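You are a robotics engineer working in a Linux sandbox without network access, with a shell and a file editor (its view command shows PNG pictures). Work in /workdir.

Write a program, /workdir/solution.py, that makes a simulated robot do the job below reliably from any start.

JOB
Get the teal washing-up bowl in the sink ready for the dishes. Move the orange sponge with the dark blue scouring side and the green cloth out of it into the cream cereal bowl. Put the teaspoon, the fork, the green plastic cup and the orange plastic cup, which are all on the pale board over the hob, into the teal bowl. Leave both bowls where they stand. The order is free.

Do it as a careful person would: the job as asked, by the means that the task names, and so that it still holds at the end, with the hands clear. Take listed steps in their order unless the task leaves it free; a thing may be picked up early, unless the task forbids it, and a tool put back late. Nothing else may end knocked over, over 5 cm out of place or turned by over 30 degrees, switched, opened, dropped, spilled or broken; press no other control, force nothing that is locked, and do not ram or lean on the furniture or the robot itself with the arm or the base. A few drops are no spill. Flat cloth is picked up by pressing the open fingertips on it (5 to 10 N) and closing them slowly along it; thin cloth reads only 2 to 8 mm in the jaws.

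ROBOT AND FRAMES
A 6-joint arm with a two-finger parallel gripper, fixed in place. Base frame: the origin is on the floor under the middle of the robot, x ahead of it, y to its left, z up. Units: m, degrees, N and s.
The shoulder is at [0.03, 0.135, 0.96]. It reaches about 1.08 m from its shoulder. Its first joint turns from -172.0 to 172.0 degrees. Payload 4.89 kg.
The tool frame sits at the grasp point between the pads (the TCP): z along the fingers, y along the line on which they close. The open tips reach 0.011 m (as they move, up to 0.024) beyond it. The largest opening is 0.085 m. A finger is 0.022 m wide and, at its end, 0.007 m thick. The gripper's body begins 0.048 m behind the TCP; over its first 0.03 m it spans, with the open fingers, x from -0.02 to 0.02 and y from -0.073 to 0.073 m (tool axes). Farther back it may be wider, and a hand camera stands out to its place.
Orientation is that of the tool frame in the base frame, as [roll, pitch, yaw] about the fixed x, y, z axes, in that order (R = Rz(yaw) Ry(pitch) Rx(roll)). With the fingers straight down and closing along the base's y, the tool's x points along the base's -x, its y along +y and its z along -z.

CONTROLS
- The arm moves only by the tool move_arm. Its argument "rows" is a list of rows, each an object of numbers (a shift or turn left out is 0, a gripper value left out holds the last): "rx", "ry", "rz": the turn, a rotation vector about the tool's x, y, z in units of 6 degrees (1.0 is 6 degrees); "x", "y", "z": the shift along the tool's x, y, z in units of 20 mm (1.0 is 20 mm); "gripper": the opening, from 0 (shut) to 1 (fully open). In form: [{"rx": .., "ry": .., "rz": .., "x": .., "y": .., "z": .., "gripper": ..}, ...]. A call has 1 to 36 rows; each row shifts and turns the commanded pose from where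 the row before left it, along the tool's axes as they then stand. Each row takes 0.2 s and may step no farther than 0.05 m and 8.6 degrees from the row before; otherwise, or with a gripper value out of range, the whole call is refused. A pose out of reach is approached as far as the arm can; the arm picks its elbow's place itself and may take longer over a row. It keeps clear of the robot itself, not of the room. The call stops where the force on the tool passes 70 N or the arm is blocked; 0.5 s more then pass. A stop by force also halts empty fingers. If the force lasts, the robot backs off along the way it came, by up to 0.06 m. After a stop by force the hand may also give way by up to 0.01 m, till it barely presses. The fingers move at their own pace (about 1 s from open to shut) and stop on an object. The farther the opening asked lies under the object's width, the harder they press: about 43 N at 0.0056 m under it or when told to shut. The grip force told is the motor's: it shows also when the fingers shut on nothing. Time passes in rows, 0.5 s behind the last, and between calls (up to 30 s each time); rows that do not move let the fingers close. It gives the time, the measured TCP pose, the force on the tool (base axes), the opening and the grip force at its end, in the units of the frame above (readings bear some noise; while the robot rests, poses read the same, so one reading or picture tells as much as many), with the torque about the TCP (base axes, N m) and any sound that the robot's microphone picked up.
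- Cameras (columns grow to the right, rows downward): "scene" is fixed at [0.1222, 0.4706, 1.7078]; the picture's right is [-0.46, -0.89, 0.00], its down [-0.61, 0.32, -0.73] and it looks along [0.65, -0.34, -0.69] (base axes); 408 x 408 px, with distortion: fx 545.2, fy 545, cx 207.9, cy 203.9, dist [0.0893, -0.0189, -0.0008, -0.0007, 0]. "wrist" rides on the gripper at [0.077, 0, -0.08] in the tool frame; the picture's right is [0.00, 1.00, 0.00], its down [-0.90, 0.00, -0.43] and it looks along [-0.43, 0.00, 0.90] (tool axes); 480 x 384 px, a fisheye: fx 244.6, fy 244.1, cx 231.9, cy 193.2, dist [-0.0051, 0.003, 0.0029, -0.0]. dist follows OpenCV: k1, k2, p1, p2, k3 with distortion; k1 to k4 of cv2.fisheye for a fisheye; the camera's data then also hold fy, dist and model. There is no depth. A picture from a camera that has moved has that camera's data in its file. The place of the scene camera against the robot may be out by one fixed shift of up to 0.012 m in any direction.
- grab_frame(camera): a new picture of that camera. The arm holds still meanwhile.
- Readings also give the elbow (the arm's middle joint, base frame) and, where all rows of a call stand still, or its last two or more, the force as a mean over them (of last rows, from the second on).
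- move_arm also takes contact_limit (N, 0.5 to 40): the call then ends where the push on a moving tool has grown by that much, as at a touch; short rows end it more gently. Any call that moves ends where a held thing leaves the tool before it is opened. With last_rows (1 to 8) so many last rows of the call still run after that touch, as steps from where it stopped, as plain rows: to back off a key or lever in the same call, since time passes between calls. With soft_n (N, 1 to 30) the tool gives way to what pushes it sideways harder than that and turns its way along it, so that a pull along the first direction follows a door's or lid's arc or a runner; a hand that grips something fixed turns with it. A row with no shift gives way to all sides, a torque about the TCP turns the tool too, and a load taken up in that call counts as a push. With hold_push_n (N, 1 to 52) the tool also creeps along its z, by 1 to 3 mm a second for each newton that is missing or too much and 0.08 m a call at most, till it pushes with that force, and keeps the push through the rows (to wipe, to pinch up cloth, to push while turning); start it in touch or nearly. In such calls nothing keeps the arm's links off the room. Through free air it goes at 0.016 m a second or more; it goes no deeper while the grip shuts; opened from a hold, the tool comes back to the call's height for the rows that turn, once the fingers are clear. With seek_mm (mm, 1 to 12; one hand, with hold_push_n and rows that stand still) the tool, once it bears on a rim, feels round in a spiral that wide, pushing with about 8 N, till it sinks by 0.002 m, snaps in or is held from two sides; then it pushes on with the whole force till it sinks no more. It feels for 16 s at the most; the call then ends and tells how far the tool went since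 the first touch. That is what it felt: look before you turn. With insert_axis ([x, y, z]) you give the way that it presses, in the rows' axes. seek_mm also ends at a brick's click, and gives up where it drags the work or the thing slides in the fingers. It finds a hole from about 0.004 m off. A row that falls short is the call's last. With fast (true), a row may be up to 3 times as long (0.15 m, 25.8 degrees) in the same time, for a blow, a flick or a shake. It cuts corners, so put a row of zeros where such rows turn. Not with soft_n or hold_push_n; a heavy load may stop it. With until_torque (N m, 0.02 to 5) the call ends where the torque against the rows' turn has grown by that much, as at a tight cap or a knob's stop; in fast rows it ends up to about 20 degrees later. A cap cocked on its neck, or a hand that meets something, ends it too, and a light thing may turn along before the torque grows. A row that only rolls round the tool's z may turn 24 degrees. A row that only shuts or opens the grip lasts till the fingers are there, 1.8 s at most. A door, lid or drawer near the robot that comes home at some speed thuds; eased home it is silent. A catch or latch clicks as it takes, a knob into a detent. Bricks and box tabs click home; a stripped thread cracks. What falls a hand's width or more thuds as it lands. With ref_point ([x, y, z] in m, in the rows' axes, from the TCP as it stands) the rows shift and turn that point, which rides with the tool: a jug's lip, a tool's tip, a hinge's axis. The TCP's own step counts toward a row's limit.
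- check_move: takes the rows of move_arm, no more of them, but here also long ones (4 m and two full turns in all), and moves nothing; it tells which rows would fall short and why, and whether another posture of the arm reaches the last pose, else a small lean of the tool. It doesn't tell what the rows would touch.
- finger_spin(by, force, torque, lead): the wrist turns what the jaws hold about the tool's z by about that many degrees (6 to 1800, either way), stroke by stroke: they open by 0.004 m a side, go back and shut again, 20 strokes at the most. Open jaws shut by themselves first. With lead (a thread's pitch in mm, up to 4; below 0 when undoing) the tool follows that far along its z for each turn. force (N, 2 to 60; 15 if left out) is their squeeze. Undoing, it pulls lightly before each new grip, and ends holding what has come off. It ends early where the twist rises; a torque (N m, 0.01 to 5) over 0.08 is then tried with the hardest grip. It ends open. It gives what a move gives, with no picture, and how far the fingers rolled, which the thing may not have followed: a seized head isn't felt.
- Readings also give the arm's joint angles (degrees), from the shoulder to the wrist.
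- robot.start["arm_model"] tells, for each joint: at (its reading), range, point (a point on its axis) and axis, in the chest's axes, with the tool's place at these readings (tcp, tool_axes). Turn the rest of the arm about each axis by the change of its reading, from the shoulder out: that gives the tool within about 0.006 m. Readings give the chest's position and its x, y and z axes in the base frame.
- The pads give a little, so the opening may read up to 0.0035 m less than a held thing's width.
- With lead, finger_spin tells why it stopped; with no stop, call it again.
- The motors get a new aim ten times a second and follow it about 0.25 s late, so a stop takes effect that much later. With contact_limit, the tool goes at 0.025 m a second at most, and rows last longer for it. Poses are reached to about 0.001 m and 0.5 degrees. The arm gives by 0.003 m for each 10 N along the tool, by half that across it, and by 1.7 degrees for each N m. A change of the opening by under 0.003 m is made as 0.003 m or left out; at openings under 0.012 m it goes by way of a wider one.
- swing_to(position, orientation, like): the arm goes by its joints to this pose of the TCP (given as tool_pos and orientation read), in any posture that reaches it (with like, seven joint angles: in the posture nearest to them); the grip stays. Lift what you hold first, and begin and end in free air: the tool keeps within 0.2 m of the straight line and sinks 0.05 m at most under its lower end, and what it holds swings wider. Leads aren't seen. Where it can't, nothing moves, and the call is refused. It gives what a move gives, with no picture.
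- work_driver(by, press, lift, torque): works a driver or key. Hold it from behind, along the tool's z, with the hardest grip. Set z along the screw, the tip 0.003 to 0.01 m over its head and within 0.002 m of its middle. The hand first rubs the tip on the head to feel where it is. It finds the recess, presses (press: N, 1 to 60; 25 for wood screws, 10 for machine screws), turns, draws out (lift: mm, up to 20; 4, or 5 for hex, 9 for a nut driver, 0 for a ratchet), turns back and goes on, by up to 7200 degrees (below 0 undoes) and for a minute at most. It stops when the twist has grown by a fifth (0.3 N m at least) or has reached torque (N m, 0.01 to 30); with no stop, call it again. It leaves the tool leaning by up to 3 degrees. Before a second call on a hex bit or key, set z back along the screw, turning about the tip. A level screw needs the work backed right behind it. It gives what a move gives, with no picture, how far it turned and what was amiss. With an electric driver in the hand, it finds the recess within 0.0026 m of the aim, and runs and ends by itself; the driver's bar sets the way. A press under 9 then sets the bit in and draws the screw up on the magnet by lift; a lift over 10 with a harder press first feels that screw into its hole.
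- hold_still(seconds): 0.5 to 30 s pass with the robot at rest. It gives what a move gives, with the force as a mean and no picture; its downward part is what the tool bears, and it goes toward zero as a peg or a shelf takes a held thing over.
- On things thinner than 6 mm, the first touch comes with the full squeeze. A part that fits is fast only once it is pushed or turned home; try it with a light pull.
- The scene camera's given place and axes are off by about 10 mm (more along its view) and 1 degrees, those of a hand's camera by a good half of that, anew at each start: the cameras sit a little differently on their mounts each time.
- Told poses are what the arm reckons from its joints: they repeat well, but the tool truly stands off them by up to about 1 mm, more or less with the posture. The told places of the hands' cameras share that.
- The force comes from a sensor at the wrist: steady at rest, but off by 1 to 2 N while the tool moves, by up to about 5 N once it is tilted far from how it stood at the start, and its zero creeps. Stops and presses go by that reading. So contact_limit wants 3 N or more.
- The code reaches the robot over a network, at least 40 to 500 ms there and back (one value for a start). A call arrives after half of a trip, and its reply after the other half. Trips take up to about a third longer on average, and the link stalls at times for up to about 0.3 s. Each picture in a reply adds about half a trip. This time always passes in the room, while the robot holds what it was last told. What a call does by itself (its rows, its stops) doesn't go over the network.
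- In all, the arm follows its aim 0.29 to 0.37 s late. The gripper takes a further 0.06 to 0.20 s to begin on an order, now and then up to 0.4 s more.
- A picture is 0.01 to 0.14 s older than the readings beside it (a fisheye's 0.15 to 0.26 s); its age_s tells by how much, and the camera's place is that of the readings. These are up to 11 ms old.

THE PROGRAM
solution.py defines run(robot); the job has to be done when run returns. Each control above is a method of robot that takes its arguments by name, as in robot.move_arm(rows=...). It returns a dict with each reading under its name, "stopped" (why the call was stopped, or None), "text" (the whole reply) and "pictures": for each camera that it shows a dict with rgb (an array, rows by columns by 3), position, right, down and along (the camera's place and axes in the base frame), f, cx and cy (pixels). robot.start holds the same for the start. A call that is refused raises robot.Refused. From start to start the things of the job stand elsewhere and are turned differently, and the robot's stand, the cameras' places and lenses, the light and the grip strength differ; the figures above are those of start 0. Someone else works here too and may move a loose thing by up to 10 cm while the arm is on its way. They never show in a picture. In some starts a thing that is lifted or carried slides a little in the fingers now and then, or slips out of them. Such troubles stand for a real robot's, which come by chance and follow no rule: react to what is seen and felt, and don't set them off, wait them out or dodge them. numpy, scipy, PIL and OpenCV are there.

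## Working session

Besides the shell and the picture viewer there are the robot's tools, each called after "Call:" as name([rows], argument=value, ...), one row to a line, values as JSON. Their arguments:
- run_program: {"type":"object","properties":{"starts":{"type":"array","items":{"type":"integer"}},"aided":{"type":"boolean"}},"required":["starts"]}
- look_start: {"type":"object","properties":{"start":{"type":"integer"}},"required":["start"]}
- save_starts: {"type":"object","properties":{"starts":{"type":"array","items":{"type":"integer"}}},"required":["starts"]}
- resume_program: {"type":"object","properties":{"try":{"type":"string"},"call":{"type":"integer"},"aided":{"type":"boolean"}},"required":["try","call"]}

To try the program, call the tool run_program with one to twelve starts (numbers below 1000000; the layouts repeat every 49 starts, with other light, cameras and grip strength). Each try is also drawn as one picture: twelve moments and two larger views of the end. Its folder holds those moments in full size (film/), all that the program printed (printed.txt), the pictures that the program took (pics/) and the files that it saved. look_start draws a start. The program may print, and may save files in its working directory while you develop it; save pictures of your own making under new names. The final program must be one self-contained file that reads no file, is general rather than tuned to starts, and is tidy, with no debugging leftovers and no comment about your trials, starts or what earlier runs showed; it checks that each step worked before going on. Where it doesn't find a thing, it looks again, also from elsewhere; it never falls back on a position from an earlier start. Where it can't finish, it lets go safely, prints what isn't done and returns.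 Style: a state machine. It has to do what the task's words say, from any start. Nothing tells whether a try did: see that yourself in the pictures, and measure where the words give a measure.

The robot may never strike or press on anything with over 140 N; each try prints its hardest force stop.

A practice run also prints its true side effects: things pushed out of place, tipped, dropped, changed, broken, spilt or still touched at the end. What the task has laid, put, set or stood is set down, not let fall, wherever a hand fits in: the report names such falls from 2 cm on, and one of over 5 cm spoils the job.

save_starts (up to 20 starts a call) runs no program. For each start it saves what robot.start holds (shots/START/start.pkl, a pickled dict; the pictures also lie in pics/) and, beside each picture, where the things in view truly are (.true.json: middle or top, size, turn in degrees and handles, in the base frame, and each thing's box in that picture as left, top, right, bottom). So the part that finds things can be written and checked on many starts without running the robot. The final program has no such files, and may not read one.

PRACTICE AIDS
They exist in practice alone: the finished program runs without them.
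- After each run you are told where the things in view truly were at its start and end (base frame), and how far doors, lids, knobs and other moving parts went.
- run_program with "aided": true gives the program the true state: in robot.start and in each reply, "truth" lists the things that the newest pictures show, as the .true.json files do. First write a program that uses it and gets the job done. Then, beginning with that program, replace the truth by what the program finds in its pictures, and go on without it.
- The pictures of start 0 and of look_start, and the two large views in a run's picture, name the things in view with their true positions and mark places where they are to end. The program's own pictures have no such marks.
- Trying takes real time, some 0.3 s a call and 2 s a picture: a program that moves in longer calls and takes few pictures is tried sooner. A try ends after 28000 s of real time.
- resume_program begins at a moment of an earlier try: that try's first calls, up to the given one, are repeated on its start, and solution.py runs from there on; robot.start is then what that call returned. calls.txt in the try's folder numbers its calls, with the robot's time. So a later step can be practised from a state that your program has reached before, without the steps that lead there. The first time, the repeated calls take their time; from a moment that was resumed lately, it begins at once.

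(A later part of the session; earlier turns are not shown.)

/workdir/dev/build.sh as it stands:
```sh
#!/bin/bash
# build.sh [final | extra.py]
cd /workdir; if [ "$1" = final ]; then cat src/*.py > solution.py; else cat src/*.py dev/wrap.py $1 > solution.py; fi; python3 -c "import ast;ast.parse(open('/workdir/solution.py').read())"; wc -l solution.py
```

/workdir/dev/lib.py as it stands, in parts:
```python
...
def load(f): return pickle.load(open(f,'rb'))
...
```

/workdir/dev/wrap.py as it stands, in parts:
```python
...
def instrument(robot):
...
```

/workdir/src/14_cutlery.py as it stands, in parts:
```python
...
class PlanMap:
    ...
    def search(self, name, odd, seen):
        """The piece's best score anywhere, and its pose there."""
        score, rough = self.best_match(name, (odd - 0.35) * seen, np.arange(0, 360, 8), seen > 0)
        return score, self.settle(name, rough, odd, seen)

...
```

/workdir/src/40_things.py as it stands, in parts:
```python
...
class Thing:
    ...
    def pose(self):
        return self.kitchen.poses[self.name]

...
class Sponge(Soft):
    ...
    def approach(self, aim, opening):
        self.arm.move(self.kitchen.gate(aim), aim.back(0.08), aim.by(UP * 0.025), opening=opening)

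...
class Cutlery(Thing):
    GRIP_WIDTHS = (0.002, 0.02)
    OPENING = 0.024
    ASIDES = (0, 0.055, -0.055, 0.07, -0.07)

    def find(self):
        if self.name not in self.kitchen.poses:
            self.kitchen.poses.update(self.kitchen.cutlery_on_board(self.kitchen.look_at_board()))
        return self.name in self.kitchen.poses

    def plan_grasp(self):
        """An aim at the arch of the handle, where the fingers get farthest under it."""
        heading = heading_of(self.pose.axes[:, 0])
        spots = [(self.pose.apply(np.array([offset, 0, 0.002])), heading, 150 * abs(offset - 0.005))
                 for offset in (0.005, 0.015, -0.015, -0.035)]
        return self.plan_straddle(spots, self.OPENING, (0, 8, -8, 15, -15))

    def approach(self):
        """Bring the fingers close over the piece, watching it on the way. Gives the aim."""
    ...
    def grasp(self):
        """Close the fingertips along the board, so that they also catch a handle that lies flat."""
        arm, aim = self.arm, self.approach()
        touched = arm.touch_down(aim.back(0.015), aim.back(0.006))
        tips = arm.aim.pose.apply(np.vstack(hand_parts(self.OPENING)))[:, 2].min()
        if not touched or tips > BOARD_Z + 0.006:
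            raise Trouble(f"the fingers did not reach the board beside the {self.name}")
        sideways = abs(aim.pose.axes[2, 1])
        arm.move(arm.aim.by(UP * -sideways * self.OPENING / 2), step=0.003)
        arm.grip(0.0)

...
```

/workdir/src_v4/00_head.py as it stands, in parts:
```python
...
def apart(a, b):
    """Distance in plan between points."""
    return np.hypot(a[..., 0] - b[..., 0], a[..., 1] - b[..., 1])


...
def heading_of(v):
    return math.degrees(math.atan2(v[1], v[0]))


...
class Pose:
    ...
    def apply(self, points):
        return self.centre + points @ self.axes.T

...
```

```bash
cd /workdir; python3 - <<'E'
def edit(p, pairs):
    s=open(p).read()
    for a,b in pairs:
        assert s.count(a)==1,(a,s.count(a)); s=s.replace(a,b)
    open(p,'w').write(s)
edit('src/40_things.py',[('''    ASIDES = (0, 0.055, -0.055, 0.07, -0.07)

''','''    # Places to grip, from the middle toward the head, with their costs; the handle's arch is best.
    GRIP_COSTS = {0.005: 0, 0.015: 1.5, -0.015: 3, -0.035: 6, -0.055: 20}
    ASIDES = (0, 0.055, -0.055, 0.07, -0.07)

    def __init__(self, name, kitchen):
        super().__init__(name, kitchen)
        self.tried = []

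'''),('''        """An aim at the arch of the handle, where the fingers get farthest under it."""
        heading = heading_of(self.pose.axes[:, 0])
        spots = [(self.pose.apply(np.array([offset, 0, 0.002])), heading, 150 * abs(offset - 0.005))
                 for offset in (0.005, 0.015, -0.015, -0.035)]
''','''        """An aim at the handle, away from the spots where a grip has failed."""
        heading, spots = heading_of(self.pose.axes[:, 0]), []
        for offset, cost in self.GRIP_COSTS.items():
            point = self.pose.apply(np.array([offset, 0, 0.002]))
            failures = sum(apart(point, spot) < 0.014 for spot in self.tried)
            spots.append((point, heading, cost + 25 * failures))
'''),('''        arm, aim = self.arm, self.approach()
''','''        arm, aim = self.arm, self.approach()
        self.tried.append(aim.point)
''')])
E
cat > dev/x11.py <<'E'

import re
def run(robot):
    S = int(re.findall(r'start(\d+)', os.getcwd())[-1])
    for key in ('arm_model', 'chest position'):
        if key not in robot.start: robot.start[key] = pickle.load(open(f'/workdir/shots/{S}/start.pkl', 'rb'))[key]
    job = instrument(robot)
    try: job.run()
    except Exception: builtins.print(traceback.format_exc()[-600:])
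E
dev/build.sh dev/x11.py
```

```text
1614 solution.py
```

Call:
resume_program(try="042_start12", call=49, aided=true)

```text
start 12: the program ran to its end; ended at 756 s after 266 calls; force stops 0; side effects: teaspoon was dropped, not set down; teaspoon was let fall 5 cm into its place; picture: runs/043_start12/film.png
truly, at the start (base frame, m): scouring sponge middle [0.895, -0.229, 0.819]; cereal bowl middle [0.741, 0.193, 0.946], turned 78.0 degrees; microfibre cloth middle [0.874, -0.138, 0.792], its own corners [[0.818, -0.074, 0.842], [0.789, -0.21, 0.805], [0.925, -0.146, 0.812], [0.947, -0.11, 0.824]], 41% lying open; teaspoon middle [0.722, 0.335, 0.919], turned -9.0 degrees; washing-up bowl middle [0.866, -0.16, 0.824], turned -87.0 degrees; fork middle [0.74, 0.42, 0.923], turned 0.0 degrees; plastic cup middle [0.925, 0.127, 0.962], turned 141.0 degrees; plastic cup middle [0.92, 0.403, 0.962], turned -122.0 degrees
truly, at the end (base frame, m): scouring sponge middle [0.748, 0.164, 0.974]; cereal bowl middle [0.748, 0.203, 0.946], turned 75.0 degrees; microfibre cloth middle [0.756, 0.228, 0.964], its own corners [[0.734, 0.235, 0.927], [0.722, 0.221, 0.925], [0.795, 0.235, 0.96], [0.774, 0.234, 0.93]], 16% lying open; teaspoon middle [0.722, 0.483, 0.907], turned -128.0 degrees; washing-up bowl middle [0.867, -0.163, 0.824], turned -87.0 degrees; fork middle [0.865, -0.162, 0.816], turned 101.0 degrees; plastic cup middle [0.819, -0.176, 0.824], turned 145.0 degrees; plastic cup middle [0.912, -0.15, 0.824], turned -158.0 degrees
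truly, parts that move: flame guard turns from 0 (shut) to 94 (open) degrees: 94 at the start, 94 to 94 on the way, 94 at the end; rear ring knob turns from 0 (shut) to 150 (open) degrees: 0 at the start, 0 to 0 on the way, 0 at the end; front ring knob turns from 0 (shut) to 150 (open) degrees: 0 at the start, 0 to 0 on the way, 0 at the end; large ring knob turns from 0 (shut) to 150 (open) degrees: 0 at the start, 0 to 0 on the way, 0 at the end; folding leaf turns from 0 (shut) to 165 (open) degrees: -0 at the start, -0 to -0 on the way, -0 at the end; sink plug's pull ring turns from 0 (shut) to 180 (open) degrees: -0 at the start, -0 to -0 on the way, -0 at the end; worktop lid turns from 0 (shut) to 97 (open) degrees: 97 at the start, 97 to 97 on the way, 97 at the end; tap spout turns from 0 (shut) to 90 (open) degrees: 0 at the start, 0 to 0 on the way, 0 at the end
LIFT: stopped in row 8: the held thing left the tool; the commanded po
GRASP: the teaspoon is no longer under the fingers
GRASP: the teaspoon is not in the hand
GRASP: the teaspoon is not in the hand
GRASP: the teaspoon is not in the hand
GRASP: the teaspoon is not in the hand
GRASP: the teaspoon is not in the hand
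GRASP: the fingers did not reach the board beside the teaspoon
GRASP: the fingers did not reach the board beside the teaspoon
Not done, not seen in its bowl: teaspoon.
```

```bash
cd /workdir; dev/build.sh final; awk 'length>100{print NR": "length}' solution.py; grep -n "open(\|pickle\|truth\|say(" solution.py; cp -r src src_v5
```

```text
1563 solution.py
```

Call:
run_program(starts=[2450,2451,2452,2454,2455,2463,2465,2466,2467,2468,2469,2470], aided=false)

```text
start 2450: the program ran to its end; ended at 304 s after 142 calls; force stops 0; side effects: none; picture: runs/044_start2450/film.png
truly, at the start (base frame, m): scouring sponge middle [0.845, -0.229, 0.819]; cereal bowl middle [0.736, 0.152, 0.946], turned 1.0 degrees; microfibre cloth middle [0.824, -0.138, 0.792], its own corners [[0.768, -0.074, 0.842], [0.739, -0.21, 0.805], [0.875, -0.146, 0.812], [0.897, -0.11, 0.824]], 41% lying open; teaspoon middle [0.682, 0.306, 0.919], turned -158.0 degrees; washing-up bowl middle [0.816, -0.16, 0.824], turned -87.0 degrees; fork middle [0.762, 0.408, 0.923], turned -175.0 degrees; plastic cup middle [0.869, 0.163, 0.962], turned 78.0 degrees; plastic cup middle [0.837, 0.315, 0.962], turned 97.0 degrees
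truly, at the end (base frame, m): scouring sponge middle [0.735, 0.122, 0.973]; cereal bowl middle [0.735, 0.159, 0.946], turned -1.0 degrees; microfibre cloth middle [0.735, 0.182, 0.965], its own corners [[0.728, 0.21, 0.943], [0.71, 0.178, 0.922], [0.754, 0.194, 0.93], [0.746, 0.197, 0.93]], 17% lying open; teaspoon middle [0.815, -0.164, 0.781], turned 100.0 degrees; washing-up bowl middle [0.816, -0.16, 0.824], turned -87.0 degrees; fork middle [0.816, -0.163, 0.817], turned -80.0 degrees; plastic cup middle [0.769, -0.173, 0.824], turned 75.0 degrees; plastic cup middle [0.867, -0.161, 0.824], turned 68.0 degrees; hob cover board middle [0.737, 0.279, 0.906], turned -93.0 degrees
truly, parts that move: flame guard turns from 0 (shut) to 94 (open) degrees: 94 at the start, 94 to 94 on the way, 94 at the end; rear ring knob turns from 0 (shut) to 150 (open) degrees: 0 at the start, 0 to 0 on the way, 0 at the end; front ring knob turns from 0 (shut) to 150 (open) degrees: 0 at the start, 0 to 0 on the way, 0 at the end; large ring knob turns from 0 (shut) to 150 (open) degrees: 0 at the start, 0 to 0 on the way, 0 at the end; folding leaf turns from 0 (shut) to 165 (open) degrees: -0 at the start, -0 to -0 on the way, -0 at the end; sink plug's pull ring turns from 0 (shut) to 180 (open) degrees: -0 at the start, -0 to -0 on the way, -0 at the end; tap spout turns from 0 (shut) to 90 (open) degrees: 0 at the start, 0 to 0 on the way, 0 at the end; hot tap turns from 0 (shut) to 120 (open) degrees: 0 at the start, 0 to 0 on the way, 0 at the end
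Moving the cloth.
Moving the sponge.
Moving the teaspoon.
Moving the fork.
Moving the green cup.
Moving the orange cup.
The job is done.

start 2451: the program ran to its end; ended at 314 s after 153 calls; force stops 0; side effects: none; picture: runs/044_start2451/film.png
truly, at the start (base frame, m): scouring sponge middle [0.895, -0.229, 0.819]; cereal bowl middle [0.74, 0.18, 0.946], turned -90.0 degrees; microfibre cloth middle [0.874, -0.138, 0.792], its own corners [[0.818, -0.074, 0.842], [0.789, -0.21, 0.805], [0.925, -0.146, 0.812], [0.947, -0.11, 0.824]], 41% lying open; teaspoon middle [0.711, 0.33, 0.919], turned 9.0 degrees; washing-up bowl middle [0.866, -0.161, 0.824], turned -87.0 degrees; fork middle [0.722, 0.408, 0.923], turned -165.0 degrees; plastic cup middle [0.866, 0.163, 0.962], turned 96.0 degrees; plastic cup middle [0.876, 0.383, 0.962], turned -174.0 degrees
truly, at the end (base frame, m): scouring sponge middle [0.736, 0.148, 0.974]; cereal bowl middle [0.74, 0.181, 0.946], turned -90.0 degrees; microfibre cloth middle [0.75, 0.206, 0.966], its own corners [[0.712, 0.223, 0.942], [0.734, 0.153, 0.923], [0.773, 0.221, 0.941], [0.737, 0.228, 0.936]], 16% lying open; teaspoon middle [0.866, -0.159, 0.781], turned -83.0 degrees; washing-up bowl middle [0.866, -0.16, 0.824], turned -87.0 degrees; fork middle [0.868, -0.161, 0.818], turned 101.0 degrees; plastic cup middle [0.82, -0.163, 0.824], turned 74.0 degrees; plastic cup middle [0.917, -0.16, 0.824], turned 150.0 degrees; hob cover board middle [0.787, 0.279, 0.906], turned -93.0 degrees
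truly, parts that move: flame guard turns from 0 (shut) to 94 (open) degrees: 94 at the start, 94 to 94 on the way, 94 at the end; front ring knob turns from 0 (shut) to 150 (open) degrees: 0 at the start, 0 to 0 on the way, 0 at the end; rear ring knob turns from 0 (shut) to 150 (open) degrees: 0 at the start, 0 to 0 on the way, 0 at the end; folding leaf turns from 0 (shut) to 165 (open) degrees: -0 at the start, -0 to -0 on the way, -0 at the end; large ring knob turns from 0 (shut) to 150 (open) degrees: 0 at the start, 0 to 0 on the way, 0 at the end; tap spout turns from 0 (shut) to 90 (open) degrees: 0 at the start, 0 to 0 on the way, 0 at the end; sink plug's pull ring turns from 0 (shut) to 180 (open) degrees: -0 at the start, -0 to -0 on the way, -0 at the end; worktop lid turns from 0 (shut) to 97 (open) degrees: 97 at the start, 97 to 97 on the way, 97 at the end
Moving the cloth.
Moving the sponge.
Moving the teaspoon.
GRASP: the teaspoon is no longer under the fingers
Moving the teaspoon.
Moving the fork.
Moving the green cup.
Moving the orange cup.
The job is done.

start 2452: the program ran to its end; ended at 305 s after 146 calls; force stops 0; side effects: none; picture: runs/044_start2452/film.png
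truly, at the start (base frame, m): scouring sponge middle [0.845, -0.179, 0.819]; cereal bowl middle [0.671, 0.24, 0.946], turned 37.0 degrees; microfibre cloth middle [0.824, -0.088, 0.792], its own corners [[0.768, -0.024, 0.842], [0.739, -0.16, 0.805], [0.875, -0.096, 0.812], [0.897, -0.06, 0.824]], 41% lying open; teaspoon middle [0.69, 0.38, 0.919], turned 0.0 degrees; washing-up bowl middle [0.816, -0.111, 0.824], turned -87.0 degrees; fork middle [0.647, 0.462, 0.923], turned -10.0 degrees; plastic cup middle [0.848, 0.172, 0.962], turned -170.0 degrees; plastic cup middle [0.859, 0.339, 0.962], turned -172.0 degrees
truly, at the end (base frame, m): scouring sponge middle [0.67, 0.211, 0.976]; cereal bowl middle [0.67, 0.248, 0.946], turned 36.0 degrees; microfibre cloth middle [0.677, 0.269, 0.962], its own corners [[0.652, 0.298, 0.944], [0.67, 0.22, 0.924], [0.694, 0.283, 0.932], [0.677, 0.298, 0.939]], 15% lying open; teaspoon middle [0.822, -0.112, 0.781], turned -79.0 degrees; washing-up bowl middle [0.825, -0.112, 0.824], turned -87.0 degrees; fork middle [0.823, -0.111, 0.817], turned 101.0 degrees; plastic cup middle [0.779, -0.113, 0.824], turned 168.0 degrees; plastic cup middle [0.874, -0.1, 0.824], turned 156.0 degrees
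truly, parts that move: flame guard turns from 0 (shut) to 94 (open) degrees: 94 at the start, 94 to 94 on the way, 94 at the end; front ring knob turns from 0 (shut) to 150 (open) degrees: 0 at the start, 0 to 0 on the way, 0 at the end; large ring knob turns from 0 (shut) to 150 (open) degrees: 0 at the start, 0 to 0 on the way, 0 at the end; folding leaf turns from 0 (shut) to 165 (open) degrees: -0 at the start, -0 to -0 on the way, -0 at the end; sink plug's pull ring turns from 0 (shut) to 180 (open) degrees: -0 at the start, -0 to -0 on the way, -0 at the end; worktop lid turns from 0 (shut) to 97 (open) degrees: 97 at the start, 97 to 97 on the way, 97 at the end; tap spout turns from 0 (shut) to 90 (open) degrees: 0 at the start, 0 to 0 on the way, 0 at the end; hot tap turns from 0 (shut) to 120 (open) degrees: 0 at the start, 0 to 0 on the way, 0 at the end
Moving the cloth.
Moving the sponge.
Moving the teaspoon.
Moving the fork.
Moving the green cup.
Moving the orange cup.
The job is done.

start 2454: the program ran to its end; ended at 418 s after 160 calls; force stops 0; side effects: none; picture: runs/044_start2454/film.png
truly, at the start (base frame, m): scouring sponge middle [0.845, -0.229, 0.819]; cereal bowl middle [0.682, 0.187, 0.946], turned -51.0 degrees; microfibre cloth middle [0.824, -0.138, 0.792], its own corners [[0.768, -0.074, 0.842], [0.739, -0.21, 0.805], [0.875, -0.146, 0.812], [0.897, -0.11, 0.824]], 41% lying open; teaspoon middle [0.711, 0.346, 0.919], turned 158.0 degrees; washing-up bowl middle [0.816, -0.161, 0.824], turned -87.0 degrees; fork middle [0.69, 0.42, 0.923], turned 0.0 degrees; plastic cup middle [0.874, 0.111, 0.962], turned 174.0 degrees; plastic cup middle [0.87, 0.305, 0.962], turned 151.0 degrees
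truly, at the end (base frame, m): scouring sponge middle [0.68, 0.159, 0.971]; cereal bowl middle [0.682, 0.191, 0.946], turned -51.0 degrees; microfibre cloth middle [0.688, 0.212, 0.966], its own corners [[0.66, 0.239, 0.946], [0.679, 0.165, 0.924], [0.702, 0.229, 0.932], [0.685, 0.241, 0.938]], 17% lying open; teaspoon middle [0.816, -0.169, 0.781], turned 100.0 degrees; washing-up bowl middle [0.816, -0.163, 0.824], turned -87.0 degrees; fork middle [0.815, -0.162, 0.817], turned 100.0 degrees; plastic cup middle [0.771, -0.176, 0.824], turned 174.0 degrees; plastic cup middle [0.864, -0.151, 0.824], turned 118.0 degrees; hob cover board middle [0.737, 0.279, 0.906], turned -93.0 degrees
truly, parts that move: flame guard turns from 0 (shut) to 94 (open) degrees: 94 at the start, 94 to 94 on the way, 94 at the end; rear ring knob turns from 0 (shut) to 150 (open) degrees: 0 at the start, 0 to 0 on the way, 0 at the end; front ring knob turns from 0 (shut) to 150 (open) degrees: 0 at the start, 0 to 0 on the way, 0 at the end; large ring knob turns from 0 (shut) to 150 (open) degrees: 0 at the start, 0 to 0 on the way, 0 at the end; folding leaf turns from 0 (shut) to 165 (open) degrees: -0 at the start, -0 to -0 on the way, -0 at the end; sink plug's pull ring turns from 0 (shut) to 180 (open) degrees: -0 at the start, -0 to -0 on the way, -0 at the end; worktop lid turns from 0 (shut) to 97 (open) degrees: 97 at the start, 97 to 97 on the way, 97 at the end; tap spout turns from 0 (shut) to 90 (open) degrees: 0 at the start, 0 to 0 on the way, 0 at the end
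Moving the cloth.
Moving the sponge.
Moving the teaspoon.
Moving the fork.
LIFT: stopped in row 7: the held thing left the tool; the commanded pose is now the measured one
Moving the fork.
Moving the green cup.
Moving the orange cup.
The job is done.

start 2455: the program ran to its end; ended at 373 s after 155 calls; force stops 0; side effects: none; picture: runs/044_start2455/film.png
truly, at the start (base frame, m): scouring sponge middle [0.895, -0.229, 0.819]; cereal bowl middle [0.74, 0.18, 0.946], turned -90.0 degrees; microfibre cloth middle [0.874, -0.138, 0.792], its own corners [[0.818, -0.074, 0.842], [0.789, -0.21, 0.805], [0.925, -0.146, 0.812], [0.947, -0.11, 0.824]], 41% lying open; teaspoon middle [0.676, 0.301, 0.919], turned 166.0 degrees; washing-up bowl middle [0.866, -0.16, 0.824], turned -87.0 degrees; fork middle [0.72, 0.403, 0.923], turned 179.0 degrees; plastic cup middle [0.894, 0.19, 0.962], turned -50.0 degrees; plastic cup middle [0.887, 0.355, 0.962], turned 58.0 degrees
truly, at the end (base frame, m): scouring sponge middle [0.745, 0.155, 0.979]; cereal bowl middle [0.748, 0.193, 0.946], turned -94.0 degrees; microfibre cloth middle [0.755, 0.219, 0.963], its own corners [[0.718, 0.221, 0.931], [0.722, 0.191, 0.927], [0.789, 0.227, 0.953], [0.773, 0.218, 0.927]], 17% lying open; teaspoon middle [0.867, -0.162, 0.781], turned -79.0 degrees; washing-up bowl middle [0.866, -0.159, 0.824], turned -87.0 degrees; fork middle [0.866, -0.161, 0.816], turned -79.0 degrees; plastic cup middle [0.821, -0.171, 0.824], turned -54.0 degrees; plastic cup middle [0.915, -0.146, 0.824], turned 24.0 degrees
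truly, parts that move: flame guard turns from 0 (shut) to 94 (open) degrees: 94 at the start, 94 to 94 on the way, 94 at the end; front ring knob turns from 0 (shut) to 150 (open) degrees: 0 at the start, 0 to 0 on the way, 0 at the end; rear ring knob turns from 0 (shut) to 150 (open) degrees: 0 at the start, 0 to 0 on the way, 0 at the end; large ring knob turns from 0 (shut) to 150 (open) degrees: 0 at the start, 0 to 0 on the way, 0 at the end; folding leaf turns from 0 (shut) to 165 (open) degrees: -0 at the start, -0 to -0 on the way, -0 at the end; sink plug's pull ring turns from 0 (shut) to 180 (open) degrees: -0 at the start, -0 to -0 on the way, -0 at the end; worktop lid turns from 0 (shut) to 97 (open) degrees: 97 at the start, 97 to 97 on the way, 97 at the end; tap spout turns from 0 (shut) to 90 (open) degrees: 0 at the start, 0 to 0 on the way, 0 at the end
Moving the cloth.
Moving the sponge.
Moving the teaspoon.
Moving the fork.
GRASP: the fork is no longer under the fingers
Moving the fork.
Moving the green cup.
Moving the orange cup.
The job is done.

start 2463: the program ran to its end; ended at 355 s after 155 calls; force stops 0; side effects: none; picture: runs/044_start2463/film.png
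truly, at the start (base frame, m): scouring sponge middle [0.845, -0.229, 0.819]; cereal bowl middle [0.69, 0.18, 0.946], turned -90.0 degrees; microfibre cloth middle [0.824, -0.138, 0.792], its own corners [[0.768, -0.074, 0.842], [0.739, -0.21, 0.805], [0.875, -0.146, 0.812], [0.897, -0.11, 0.824]], 41% lying open; teaspoon middle [0.619, 0.42, 0.919], turned 60.0 degrees; washing-up bowl middle [0.816, -0.161, 0.824], turned -87.0 degrees; fork middle [0.819, 0.444, 0.923], turned -174.0 degrees; plastic cup middle [0.873, 0.165, 0.962], turned 113.0 degrees; plastic cup middle [0.851, 0.298, 0.962], turned 104.0 degrees
truly, at the end (base frame, m): scouring sponge middle [0.685, 0.146, 0.974]; cereal bowl middle [0.69, 0.18, 0.946], turned -90.0 degrees; microfibre cloth middle [0.694, 0.213, 0.961], its own corners [[0.671, 0.172, 0.924], [0.677, 0.157, 0.923], [0.732, 0.199, 0.937], [0.661, 0.251, 0.926]], 25% lying open; teaspoon middle [0.817, -0.162, 0.781], turned -79.0 degrees; washing-up bowl middle [0.815, -0.159, 0.824], turned -87.0 degrees; fork middle [0.817, -0.158, 0.818], turned 100.0 degrees; plastic cup middle [0.768, -0.157, 0.824], turned 90.0 degrees; plastic cup middle [0.863, -0.145, 0.824], turned 72.0 degrees; hob cover board middle [0.737, 0.279, 0.906], turned -93.0 degrees
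truly, parts that move: flame guard turns from 0 (shut) to 94 (open) degrees: 94 at the start, 94 to 94 on the way, 94 at the end; rear ring knob turns from 0 (shut) to 150 (open) degrees: 0 at the start, 0 to 0 on the way, 0 at the end; front ring knob turns from 0 (shut) to 150 (open) degrees: 0 at the start, 0 to 0 on the way, 0 at the end; folding leaf turns from 0 (shut) to 165 (open) degrees: -0 at the start, -0 to -0 on the way, -0 at the end; sink plug's pull ring turns from 0 (shut) to 180 (open) degrees: -0 at the start, -0 to -0 on the way, -0 at the end; worktop lid turns from 0 (shut) to 97 (open) degrees: 97 at the start, 97 to 97 on the way, 97 at the end; tap spout turns from 0 (shut) to 90 (open) degrees: 0 at the start, 0 to 0 on the way, 0 at the end; hot tap turns from 0 (shut) to 120 (open) degrees: 0 at the start, 0 to 0 on the way, 0 at the end
Moving the cloth.
Moving the sponge.
Moving the teaspoon.
Moving the fork.
GRASP: the fork is no longer under the fingers
Moving the fork.
Moving the green cup.
Moving the orange cup.
The job is done.

start 2465: the program ran to its end; ended at 288 s after 142 calls; force stops 0; side effects: none; picture: runs/044_start2465/film.png
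truly, at the start (base frame, m): scouring sponge middle [0.845, -0.229, 0.819]; cereal bowl middle [0.673, 0.149, 0.946], turned 175.0 degrees; microfibre cloth middle [0.824, -0.138, 0.792], its own corners [[0.768, -0.074, 0.842], [0.739, -0.21, 0.805], [0.875, -0.146, 0.812], [0.897, -0.11, 0.824]], 41% lying open; teaspoon middle [0.762, 0.325, 0.919], turned -15.0 degrees; washing-up bowl middle [0.816, -0.16, 0.824], turned -87.0 degrees; fork middle [0.675, 0.417, 0.923], turned -12.0 degrees; plastic cup middle [0.845, 0.137, 0.962], turned 15.0 degrees; plastic cup middle [0.867, 0.43, 0.962], turned -72.0 degrees; hob cover board middle [0.737, 0.279, 0.906], turned -93.0 degrees
truly, at the end (base frame, m): scouring sponge middle [0.677, 0.124, 0.973]; cereal bowl middle [0.675, 0.157, 0.946], turned 174.0 degrees; microfibre cloth middle [0.684, 0.178, 0.965], its own corners [[0.653, 0.198, 0.936], [0.667, 0.115, 0.933], [0.679, 0.162, 0.945], [0.688, 0.197, 0.933]], 21% lying open; teaspoon middle [0.817, -0.167, 0.781], turned 100.0 degrees; washing-up bowl middle [0.816, -0.161, 0.824], turned -87.0 degrees; fork middle [0.816, -0.163, 0.816], turned -80.0 degrees; plastic cup middle [0.77, -0.172, 0.824], turned 14.0 degrees; plastic cup middle [0.866, -0.16, 0.824], turned -108.0 degrees; hob cover board middle [0.737, 0.279, 0.906], turned -93.0 degrees
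truly, parts that move: flame guard turns from 0 (shut) to 94 (open) degrees: 94 at the start, 94 to 94 on the way, 94 at the end; rear ring knob turns from 0 (shut) to 150 (open) degrees: 0 at the start, 0 to 0 on the way, 0 at the end; front ring knob turns from 0 (shut) to 150 (open) degrees: 0 at the start, 0 to 0 on the way, 0 at the end; large ring knob turns from 0 (shut) to 150 (open) degrees: 0 at the start, 0 to 0 on the way, 0 at the end; folding leaf turns from 0 (shut) to 165 (open) degrees: -0 at the start, -0 to -0 on the way, -0 at the end; sink plug's pull ring turns from 0 (shut) to 180 (open) degrees: -0 at the start, -0 to -0 on the way, -0 at the end; worktop lid turns from 0 (shut) to 97 (open) degrees: 97 at the start, 97 to 97 on the way, 97 at the end; tap spout turns from 0 (shut) to 90 (open) degrees: 0 at the start, 0 to 0 on the way, 0 at the end
Moving the cloth.
Moving the sponge.
Moving the teaspoon.
Moving the fork.
Moving the green cup.
Moving the orange cup.
The job is done.

start 2466: the program ran to its end; ended at 316 s after 143 calls; force stops 0; side effects: none; picture: runs/044_start2466/film.png
truly, at the start (base frame, m): scouring sponge middle [0.945, -0.279, 0.819]; cereal bowl middle [0.822, 0.13, 0.946], turned 86.0 degrees; microfibre cloth middle [0.924, -0.188, 0.792], its own corners [[0.868, -0.124, 0.842], [0.839, -0.26, 0.805], [0.975, -0.196, 0.812], [0.997, -0.16, 0.824]], 41% lying open; teaspoon middle [0.676, 0.21, 0.919], turned 98.0 degrees; washing-up bowl middle [0.916, -0.211, 0.824], turned -87.0 degrees; fork middle [0.796, 0.379, 0.923], turned -17.0 degrees; plastic cup middle [0.978, 0.102, 0.962], turned -114.0 degrees; plastic cup middle [0.961, 0.306, 0.962], turned 143.0 degrees
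truly, at the end (base frame, m): scouring sponge middle [0.818, 0.103, 0.972]; cereal bowl middle [0.821, 0.136, 0.946], turned 85.0 degrees; microfibre cloth middle [0.828, 0.159, 0.963], its own corners [[0.795, 0.192, 0.961], [0.823, 0.085, 0.941], [0.859, 0.118, 0.974], [0.87, 0.163, 0.947]], 19% lying open; teaspoon middle [0.918, -0.209, 0.781], turned -78.0 degrees; washing-up bowl middle [0.916, -0.21, 0.824], turned -87.0 degrees; fork middle [0.916, -0.208, 0.817], turned 104.0 degrees; plastic cup middle [0.869, -0.22, 0.824], turned -114.0 degrees; plastic cup middle [0.962, -0.195, 0.824], turned 117.0 degrees; hob cover board middle [0.837, 0.229, 0.906], turned -93.0 degrees
truly, parts that move: flame guard turns from 0 (shut) to 94 (open) degrees: 94 at the start, 94 to 94 on the way, 94 at the end; rear ring knob turns from 0 (shut) to 150 (open) degrees: 0 at the start, 0 to 0 on the way, 0 at the end; front ring knob turns from 0 (shut) to 150 (open) degrees: 0 at the start, 0 to 0 on the way, 0 at the end; large ring knob turns from 0 (shut) to 150 (open) degrees: 0 at the start, 0 to 0 on the way, 0 at the end; folding leaf turns from 0 (shut) to 165 (open) degrees: -0 at the start, -0 to -0 on the way, -0 at the end; sink plug's pull ring turns from 0 (shut) to 180 (open) degrees: -0 at the start, -0 to -0 on the way, -0 at the end; worktop lid turns from 0 (shut) to 97 (open) degrees: 97 at the start, 97 to 97 on the way, 97 at the end; tap spout turns from 0 (shut) to 90 (open) degrees: 0 at the start, 0 to 0 on the way, 0 at the end
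Moving the cloth.
Moving the sponge.
Moving the teaspoon.
Moving the fork.
Moving the green cup.
Moving the orange cup.
The job is done.

start 2467: the program ran to its end; ended at 337 s after 146 calls; force stops 0; side effects: none; picture: runs/044_start2467/film.png
truly, at the start (base frame, m): scouring sponge middle [0.945, -0.179, 0.819]; cereal bowl middle [0.801, 0.22, 0.946], turned 157.0 degrees; microfibre cloth middle [0.924, -0.088, 0.792], its own corners [[0.868, -0.024, 0.842], [0.839, -0.16, 0.805], [0.975, -0.096, 0.812], [0.997, -0.06, 0.824]], 41% lying open; teaspoon middle [0.732, 0.391, 0.919], turned 168.0 degrees; washing-up bowl middle [0.916, -0.111, 0.824], turned -87.0 degrees; fork middle [0.829, 0.479, 0.923], turned -18.0 degrees; plastic cup middle [0.98, 0.223, 0.962], turned 138.0 degrees; plastic cup middle [0.98, 0.369, 0.962], turned -54.0 degrees
truly, at the end (base frame, m): scouring sponge middle [0.807, 0.195, 0.973]; cereal bowl middle [0.803, 0.23, 0.946], turned 156.0 degrees; microfibre cloth middle [0.812, 0.251, 0.968], its own corners [[0.803, 0.263, 0.925], [0.791, 0.19, 0.932], [0.815, 0.232, 0.949], [0.823, 0.27, 0.934]], 20% lying open; teaspoon middle [0.917, -0.107, 0.781], turned -80.0 degrees; washing-up bowl middle [0.915, -0.106, 0.824], turned -87.0 degrees; fork middle [0.915, -0.107, 0.818], turned -79.0 degrees; plastic cup middle [0.869, -0.107, 0.824], turned 118.0 degrees; plastic cup middle [0.966, -0.106, 0.824], turned -82.0 degrees
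truly, parts that move: flame guard turns from 0 (shut) to 94 (open) degrees: 94 at the start, 94 to 94 on the way, 94 at the end; rear ring knob turns from 0 (shut) to 150 (open) degrees: 0 at the start, 0 to 0 on the way, 0 at the end; folding leaf turns from 0 (shut) to 165 (open) degrees: -0 at the start, -0 to -0 on the way, -0 at the end; front ring knob turns from 0 (shut) to 150 (open) degrees: 0 at the start, 0 to 0 on the way, 0 at the end; large ring knob turns from 0 (shut) to 150 (open) degrees: 0 at the start, 0 to 0 on the way, 0 at the end; worktop lid turns from 0 (shut) to 97 (open) degrees: 97 at the start, 97 to 97 on the way, 97 at the end; sink plug's pull ring turns from 0 (shut) to 180 (open) degrees: -0 at the start, -0 to -0 on the way, -0 at the end; tap spout turns from 0 (shut) to 90 (open) degrees: 0 at the start, 0 to 0 on the way, 0 at the end
Moving the cloth.
Moving the sponge.
Moving the teaspoon.
Moving the fork.
Moving the green cup.
Moving the orange cup.
The job is done.

start 2468: the program ran to its end; ended at 322 s after 141 calls; force stops 0; side effects: none; picture: runs/044_start2468/film.png
truly, at the start (base frame, m): scouring sponge middle [0.945, -0.229, 0.819]; cereal bowl middle [0.767, 0.193, 0.946], turned 117.0 degrees; microfibre cloth middle [0.924, -0.138, 0.792], its own corners [[0.868, -0.074, 0.842], [0.839, -0.21, 0.805], [0.975, -0.146, 0.812], [0.997, -0.11, 0.824]], 41% lying open; teaspoon middle [0.823, 0.346, 0.919], turned 8.0 degrees; washing-up bowl middle [0.916, -0.161, 0.824], turned -87.0 degrees; fork middle [0.759, 0.435, 0.923], turned 9.0 degrees; plastic cup middle [0.963, 0.142, 0.962], turned -69.0 degrees; plastic cup middle [0.982, 0.355, 0.962], turned -133.0 degrees
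truly, at the end (base frame, m): scouring sponge middle [0.767, 0.165, 0.976]; cereal bowl middle [0.766, 0.197, 0.946], turned 116.0 degrees; microfibre cloth middle [0.77, 0.219, 0.962], its own corners [[0.761, 0.241, 0.939], [0.741, 0.205, 0.922], [0.787, 0.225, 0.928], [0.781, 0.23, 0.928]], 15% lying open; teaspoon middle [0.915, -0.159, 0.781], turned -80.0 degrees; washing-up bowl middle [0.917, -0.16, 0.824], turned -87.0 degrees; fork middle [0.917, -0.162, 0.817], turned -79.0 degrees; plastic cup middle [0.872, -0.171, 0.824], turned -69.0 degrees; plastic cup middle [0.966, -0.149, 0.824], turned -163.0 degrees; hob cover board middle [0.837, 0.279, 0.906], turned -93.0 degrees
truly, parts that move: flame guard turns from 0 (shut) to 94 (open) degrees: 94 at the start, 94 to 94 on the way, 94 at the end; rear ring knob turns from 0 (shut) to 150 (open) degrees: 0 at the start, 0 to 0 on the way, 0 at the end; front ring knob turns from 0 (shut) to 150 (open) degrees: 0 at the start, 0 to 0 on the way, 0 at the end; large ring knob turns from 0 (shut) to 150 (open) degrees: 0 at the start, 0 to 0 on the way, 0 at the end; folding leaf turns from 0 (shut) to 165 (open) degrees: -0 at the start, -0 to -0 on the way, -0 at the end; sink plug's pull ring turns from 0 (shut) to 180 (open) degrees: -0 at the start, -0 to -0 on the way, -0 at the end; tap spout turns from 0 (shut) to 90 (open) degrees: 0 at the start, 0 to 0 on the way, 0 at the end; hot tap turns from 0 (shut) to 120 (open) degrees: 0 at the start, 0 to 0 on the way, 0 at the end
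Moving the cloth.
Moving the sponge.
Moving the teaspoon.
Moving the fork.
Moving the green cup.
Moving the orange cup.
The job is done.

start 2469: the program ran to its end; ended at 310 s after 156 calls; force stops 0; side effects: none; picture: runs/044_start2469/film.png
truly, at the start (base frame, m): scouring sponge middle [0.845, -0.179, 0.819]; cereal bowl middle [0.69, 0.23, 0.946], turned -90.0 degrees; microfibre cloth middle [0.824, -0.088, 0.792], its own corners [[0.768, -0.024, 0.842], [0.739, -0.16, 0.805], [0.875, -0.096, 0.812], [0.897, -0.06, 0.824]], 41% lying open; teaspoon middle [0.754, 0.383, 0.919], turned 137.0 degrees; washing-up bowl middle [0.816, -0.111, 0.824], turned -87.0 degrees; fork middle [0.577, 0.452, 0.923], turned -98.0 degrees; plastic cup middle [0.862, 0.202, 0.962], turned 78.0 degrees; plastic cup middle [0.894, 0.344, 0.962], turned 174.0 degrees
truly, at the end (base frame, m): scouring sponge middle [0.69, 0.195, 0.983]; cereal bowl middle [0.69, 0.238, 0.946], turned -91.0 degrees; microfibre cloth middle [0.694, 0.258, 0.962], its own corners [[0.659, 0.279, 0.941], [0.69, 0.207, 0.924], [0.724, 0.277, 0.941], [0.686, 0.283, 0.935]], 14% lying open; teaspoon middle [0.817, -0.111, 0.781], turned 99.0 degrees; washing-up bowl middle [0.815, -0.11, 0.824], turned -87.0 degrees; fork middle [0.816, -0.111, 0.816], turned -84.0 degrees; plastic cup middle [0.768, -0.109, 0.824], turned 52.0 degrees; plastic cup middle [0.864, -0.11, 0.824], turned 143.0 degrees
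truly, parts that move: flame guard turns from 0 (shut) to 94 (open) degrees: 94 at the start, 94 to 94 on the way, 94 at the end; folding leaf turns from 0 (shut) to 165 (open) degrees: -0 at the start, -0 to -0 on the way, -0 at the end; sink plug's pull ring turns from 0 (shut) to 180 (open) degrees: -0 at the start, -0 to -0 on the way, -0 at the end; worktop lid turns from 0 (shut) to 97 (open) degrees: 97 at the start, 97 to 97 on the way, 97 at the end; tap spout turns from 0 (shut) to 90 (open) degrees: 0 at the start, 0 to 0 on the way, 0 at the end; hot tap turns from 0 (shut) to 120 (open) degrees: 0 at the start, 0 to 0 on the way, 0 at the end; cold tap turns from 0 (shut) to 120 (open) degrees: 0 at the start, 0 to 0 on the way, 0 at the end; spout hinge turns from 0 (shut) to 88 (open) degrees: 0 at the start, 0 to 0 on the way, 0 at the end
Moving the cloth.
Moving the sponge.
Moving the teaspoon.
PLACE: stopped in row 5: the held thing left the tool; the commanded pose is now the measured one
Moving the teaspoon.
Moving the fork.
Moving the green cup.
Moving the orange cup.
The job is done.

start 2470: the program ran to its end; ended at 304 s after 141 calls; force stops 0; side effects: none; picture: runs/044_start2470/film.png
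truly, at the start (base frame, m): scouring sponge middle [0.845, -0.179, 0.819]; cereal bowl middle [0.66, 0.236, 0.946], turned -107.0 degrees; microfibre cloth middle [0.824, -0.088, 0.792], its own corners [[0.768, -0.024, 0.842], [0.739, -0.16, 0.805], [0.875, -0.096, 0.812], [0.897, -0.06, 0.824]], 41% lying open; teaspoon middle [0.839, 0.318, 0.919], turned -159.0 degrees; washing-up bowl middle [0.816, -0.11, 0.824], turned -87.0 degrees; fork middle [0.639, 0.407, 0.923], turned 11.0 degrees; plastic cup middle [0.831, 0.179, 0.962], turned -7.0 degrees; plastic cup middle [0.891, 0.425, 0.962], turned -89.0 degrees
truly, at the end (base frame, m): scouring sponge middle [0.656, 0.21, 0.978]; cereal bowl middle [0.66, 0.246, 0.946], turned -107.0 degrees; microfibre cloth middle [0.664, 0.27, 0.966], its own corners [[0.64, 0.283, 0.935], [0.653, 0.247, 0.924], [0.721, 0.238, 0.957], [0.652, 0.286, 0.931]], 18% lying open; teaspoon middle [0.817, -0.118, 0.781], turned 101.0 degrees; washing-up bowl middle [0.817, -0.113, 0.824], turned -87.0 degrees; fork middle [0.817, -0.111, 0.817], turned 101.0 degrees; plastic cup middle [0.77, -0.111, 0.824], turned -28.0 degrees; plastic cup middle [0.865, -0.1, 0.824], turned -125.0 degrees
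truly, parts that move: flame guard turns from 0 (shut) to 94 (open) degrees: 94 at the start, 94 to 94 on the way, 94 at the end; rear ring knob turns from 0 (shut) to 150 (open) degrees: 0 at the start, 0 to 0 on the way, 0 at the end; front ring knob turns from 0 (shut) to 150 (open) degrees: 0 at the start, 0 to 0 on the way, 0 at the end; large ring knob turns from 0 (shut) to 150 (open) degrees: 0 at the start, 0 to 0 on the way, 0 at the end; folding leaf turns from 0 (shut) to 165 (open) degrees: -0 at the start, -0 to -0 on the way, -0 at the end; sink plug's pull ring turns from 0 (shut) to 180 (open) degrees: -0 at the start, -0 to -0 on the way, -0 at the end; worktop lid turns from 0 (shut) to 97 (open) degrees: 97 at the start, 97 to 97 on the way, 97 at the end; tap spout turns from 0 (shut) to 90 (open) degrees: 0 at the start, 0 to 0 on the way, 0 at the end
Moving the cloth.
Moving the sponge.
Moving the teaspoon.
Moving the fork.
Moving the green cup.
Moving the orange cup.
The job is done.
```

```bash
cd /workdir; ls runs/044_start2469/film runs/044_start2469/pics | tr '\n' ' ' | cut -c1-900; python3 - <<'E'
from PIL import Image
im=Image.open('/workdir/runs/044_start2469/film.png'); print(im.size)
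im.crop((100,600,1230,1000)).save('/workdir/viz/s.png')
E
```

```text
runs/044_start2469/film: 00_0s.png 01_21s.png 02_45s.png 03_70s.png 04_88s.png 05_108s.png 06_129s.png 07_156s.png 08_188s.png 09_225s.png 10_265s.png 11_310s.png  runs/044_start2469/pics: 000_scene.json 000_scene.png 000_wrist.json 000_wrist.png 001_wrist.json 001_wrist.png 004_wrist.json 004_wrist.png 005_wrist.json 005_wrist.png 008_wrist.json 008_wrist.png 010_wrist.json 010_wrist.png 013_wrist.json 013_wrist.png 015_wrist.json 015_wrist.png 018_wrist.json 018_wrist.png 030_wrist.json 030_wrist.png 039_wrist.json 039_wrist.png 042_wrist.json 042_wrist.png 044_wrist.json 044_wrist.png 054_wrist.json 054_wrist.png 056_wrist.json 056_wrist.png 065_wrist.json 065_wrist.png 074_wrist.json 074_wrist.png 076_wrist.json 076_wrist.png 080_wrist.json 080_wrist.png 089_wrist.json 089_wrist.png 091_wrist.json 091_wrist.png 093_wrist.json 093_wrist.png 096_wrist.json 096_wrist.png 099_wrist.json 
(1280, 1000)
```

View /workdir/viz/s.png

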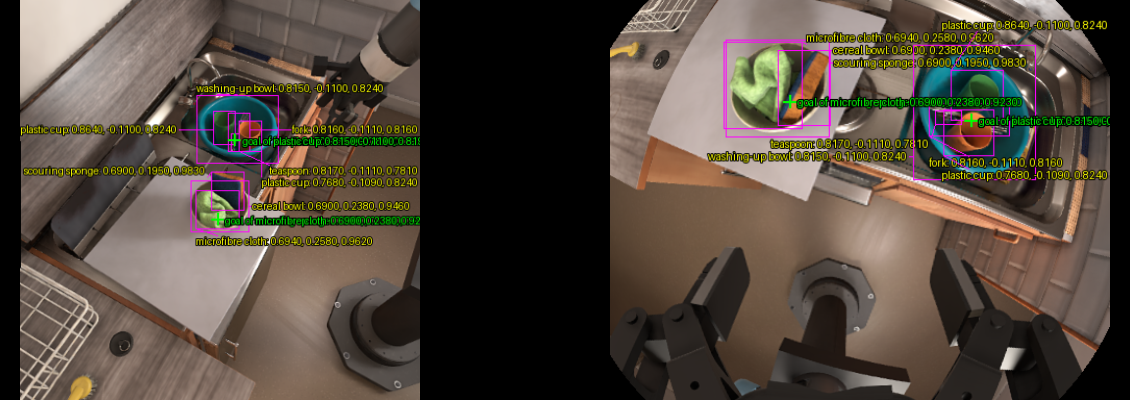

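```bash
cd /workdir; python3 - <<'E'
import re,glob
Z={297:.974,300:.978,304:.975,308:.973,316:.975,326:.978,334:.971,301:.971,302:.971,303:.97,305:.971,306:.973,1015:.976,1016:.974,1017:.98,1018:.978,1021:.972,1022:.974,1023:.975,1025:.98,1026:.972,1027:.975,1028:.973,1013:.974}
for s,z in sorted(Z.items(),key=lambda x:x[1]):
    L=open(glob.glob(f'runs/03[56]_start{s}/log.txt')[0]).read().split('\n')
    i=[k for k,l in enumerate(L) if l.startswith('# grip sponge')][-1]
    g=re.findall(r'[-\d.]+',L[i].replace('float64',''))
    j=[k for k in range(i,len(L)) if "'contact_limit': 6" in L[k]][0]
    m=re.search(r't \S+ \[(.*?)\] F \[(.*?)\] w (\S+) (\S+) (.{0,18})',L[j])
    print(s,z,'gripz',g[2],'lean',g[4],'| tcp z',m[1].split(',')[2],'F',m[2],'w',m[3],m[5])
E
```

```text
303 0.97 gripz 0.8591 lean 8 | tcp z  0.9834 F -0.6, -2.2, 2.4 w 0.0125  
334 0.971 gripz 0.8582 lean 8 | tcp z  0.9836 F 1.0, -2.3, 3.1 w 0.0125  
301 0.971 gripz 0.8612 lean 8 | tcp z  0.9842 F 0.3, -2.2, 2.9 w 0.0132  
302 0.971 gripz 0.8617 lean 8 | tcp z  0.9849 F 0.4, -1.8, 2.8 w 0.0129  
305 0.971 gripz 0.8584 lean 8 | tcp z  0.9836 F 0.8, -2.6, 3.3 w 0.0129  
1021 0.972 gripz 0.8592 lean 8 | tcp z  0.983 F 0.8, -3.1, 2.8 w 0.0124  
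1026 0.972 gripz 0.861 lean 8 | tcp z  0.9835 F 0.6, -1.9, 4.6 w 0.0125  
308 0.973 gripz 0.861 lean 8 | tcp z  0.9841 F -0.7, -2.0, 3.8 w 0.014  
306 0.973 gripz 0.86 lean 8 | tcp z  0.9837 F 0.2, -2.5, 4.0 w 0.0133  
1028 0.973 gripz 0.8591 lean 8 | tcp z  0.9834 F -0.2, -1.4, 2.2 w 0.014  
297 0.974 gripz 0.8608 lean 8 | tcp z  0.9835 F 0.2, -2.1, 3.0 w 0.0127  
1016 0.974 gripz 0.8588 lean 8 | tcp z  0.9838 F 0.9, -2.9, 2.9 w 0.0132  
1022 0.974 gripz 0.8616 lean 8 | tcp z  0.9841 F 0.7, -2.0, 2.9 w 0.0103  
1013 0.974 gripz 0.86 lean 8 | tcp z  0.9847 F 0.6, -2.0, 3.5 w 0.0127  
304 0.975 gripz 0.8592 lean 8 | tcp z  0.9837 F 0.9, -2.8, 3.0 w 0.0132  
316 0.975 gripz 0.8612 lean 8 | tcp z  0.9827 F 0.4, -3.0, 3.3 w 0.0112  
1023 0.975 gripz 0.8611 lean 8 | tcp z  0.9834 F 0.0, -1.3, 4.6 w 0.0128  
1027 0.975 gripz 0.8592 lean 8 | tcp z  0.9825 F 0.3, -2.0, 3.2 w 0.0128  
1015 0.976 gripz 0.8611 lean 16 | tcp z  0.9846 F 0.4, -2.2, 3.8 w 0.0112  
300 0.978 gripz 0.8606 lean 16 | tcp z  0.9848 F 0.3, -2.5, 2.9 w 0.0125  
326 0.978 gripz 0.8613 lean 8 | tcp z  0.9834 F -0.8, -2.2, 3.6 w 0.0136  
1018 0.978 gripz 0.8574 lean 8 | tcp z  0.9833 F -1.0, -3.7, 3.6 w 0.0116  
1017 0.98 gripz 0.8584 lean 8 | tcp z  0.9848 F 0.1, -2.2, 3.6 w 0.0136  
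1025 0.98 gripz 0.8602 lean 8 | tcp z  0.9836 F 0.5, -3.2, 3.5 w 0.0116  
```

```bash
cd /workdir && cp solution.py /tmp/solution_before.py && wc -l solution.py && md5sum solution.py && python -c "import ast;ast.parse(open('solution.py').read());print('ok')" && grep -nE "open\(|np\.load|pickle|imwrite|truth|\.save" solution.py; sed -n 1,60p solution.py
```

```text
1563 solution.py
924962efdc36d088bbf537d67c83b315  solution.py
ok
"""Get the washing-up bowl ready: cloth and sponge into the cereal bowl, cutlery and cups in.

The file has four layers: geometry, vision, motion, and the state machine (class Job).
Lengths are in metres and angles in degrees, in the robot's base frame unless said otherwise.
"""
import itertools
import math
from collections import Counter
from dataclasses import dataclass, replace
from enum import Enum, auto
from functools import cached_property

import cv2
import numpy as np
from scipy import ndimage
from scipy.optimize import least_squares
from scipy.spatial import cKDTree
from scipy.spatial.transform import Rotation

# ---------------------------------------------------------------------------- geometry

UP = np.array([0.0, 0.0, 1.0])
FULL_OPENING = 0.085

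# Heights of the kitchen's surfaces.
BOARD_Z = 0.912
HOB_Z = 0.875
BASIN_FLOOR_Z = 0.774
BASIN_RIM_Z = 0.878
BOWL_RIM_Z = 0.98

# The board's middle as seen from the sink, its half sizes and its heading.
BOARD_FROM_SINK = np.array([-0.08, 0.44, 0.0])
BOARD_HALF = np.array([0.188, 0.189])
BOARD_HEADING = -3.0


def unit(v):
    v = np.asarray(v, float)
    return v / (np.linalg.norm(v, axis=-1, keepdims=True) + 1e-12)


def level(p, z=0.0):
    """The point p, set at height z."""
    return np.array([p[0], p[1], z])


def apart(a, b):
    """Distance in plan between points."""
    return np.hypot(a[..., 0] - b[..., 0], a[..., 1] - b[..., 1])


def along(heading):
    return np.array([math.cos(math.radians(heading)), math.sin(math.radians(heading)), 0.0])


def heading_of(v):
    return math.degrees(math.atan2(v[1], v[0]))
```

```bash
cd /workdir && ls && ls dev | head -50 && cat dev/build.sh
```

```text
dev
pics
runs
shots
solution.py
src
src_v1
src_v2
src_v3
src_v4
src_v5
start0
viz
base.py
build.sh
cal.pkl
cam.py
col.py
e1.py
e10.py
e2.py
e3.py
e4.py
e5.py
e6.py
e7.py
e8.py
e9.py
geo.py
geo2.py
kin.py
lg.sh
lib.py
lib2.py
maps.pkl
mk.sh
mont.py
off4.npy
scan.py
show.py
stats.py
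t1.py
t10.py
t11.py
t12.py
t13.py
t14.py
t15.py
t16.py
t17.py
t18.py
t19.py
t2.py
t20.py
t21.py
t22.py
t23.py
t24.py
t25.py
t26.py
t27.py
t28.py
t3.py
#!/bin/bash
# build.sh [final | extra.py]
cd /workdir; if [ "$1" = final ]; then cat src/*.py > solution.py; else cat src/*.py dev/wrap.py $1 > solution.py; fi; python3 -c "import ast;ast.parse(open('/workdir/solution.py').read())"; wc -l solution.py
```

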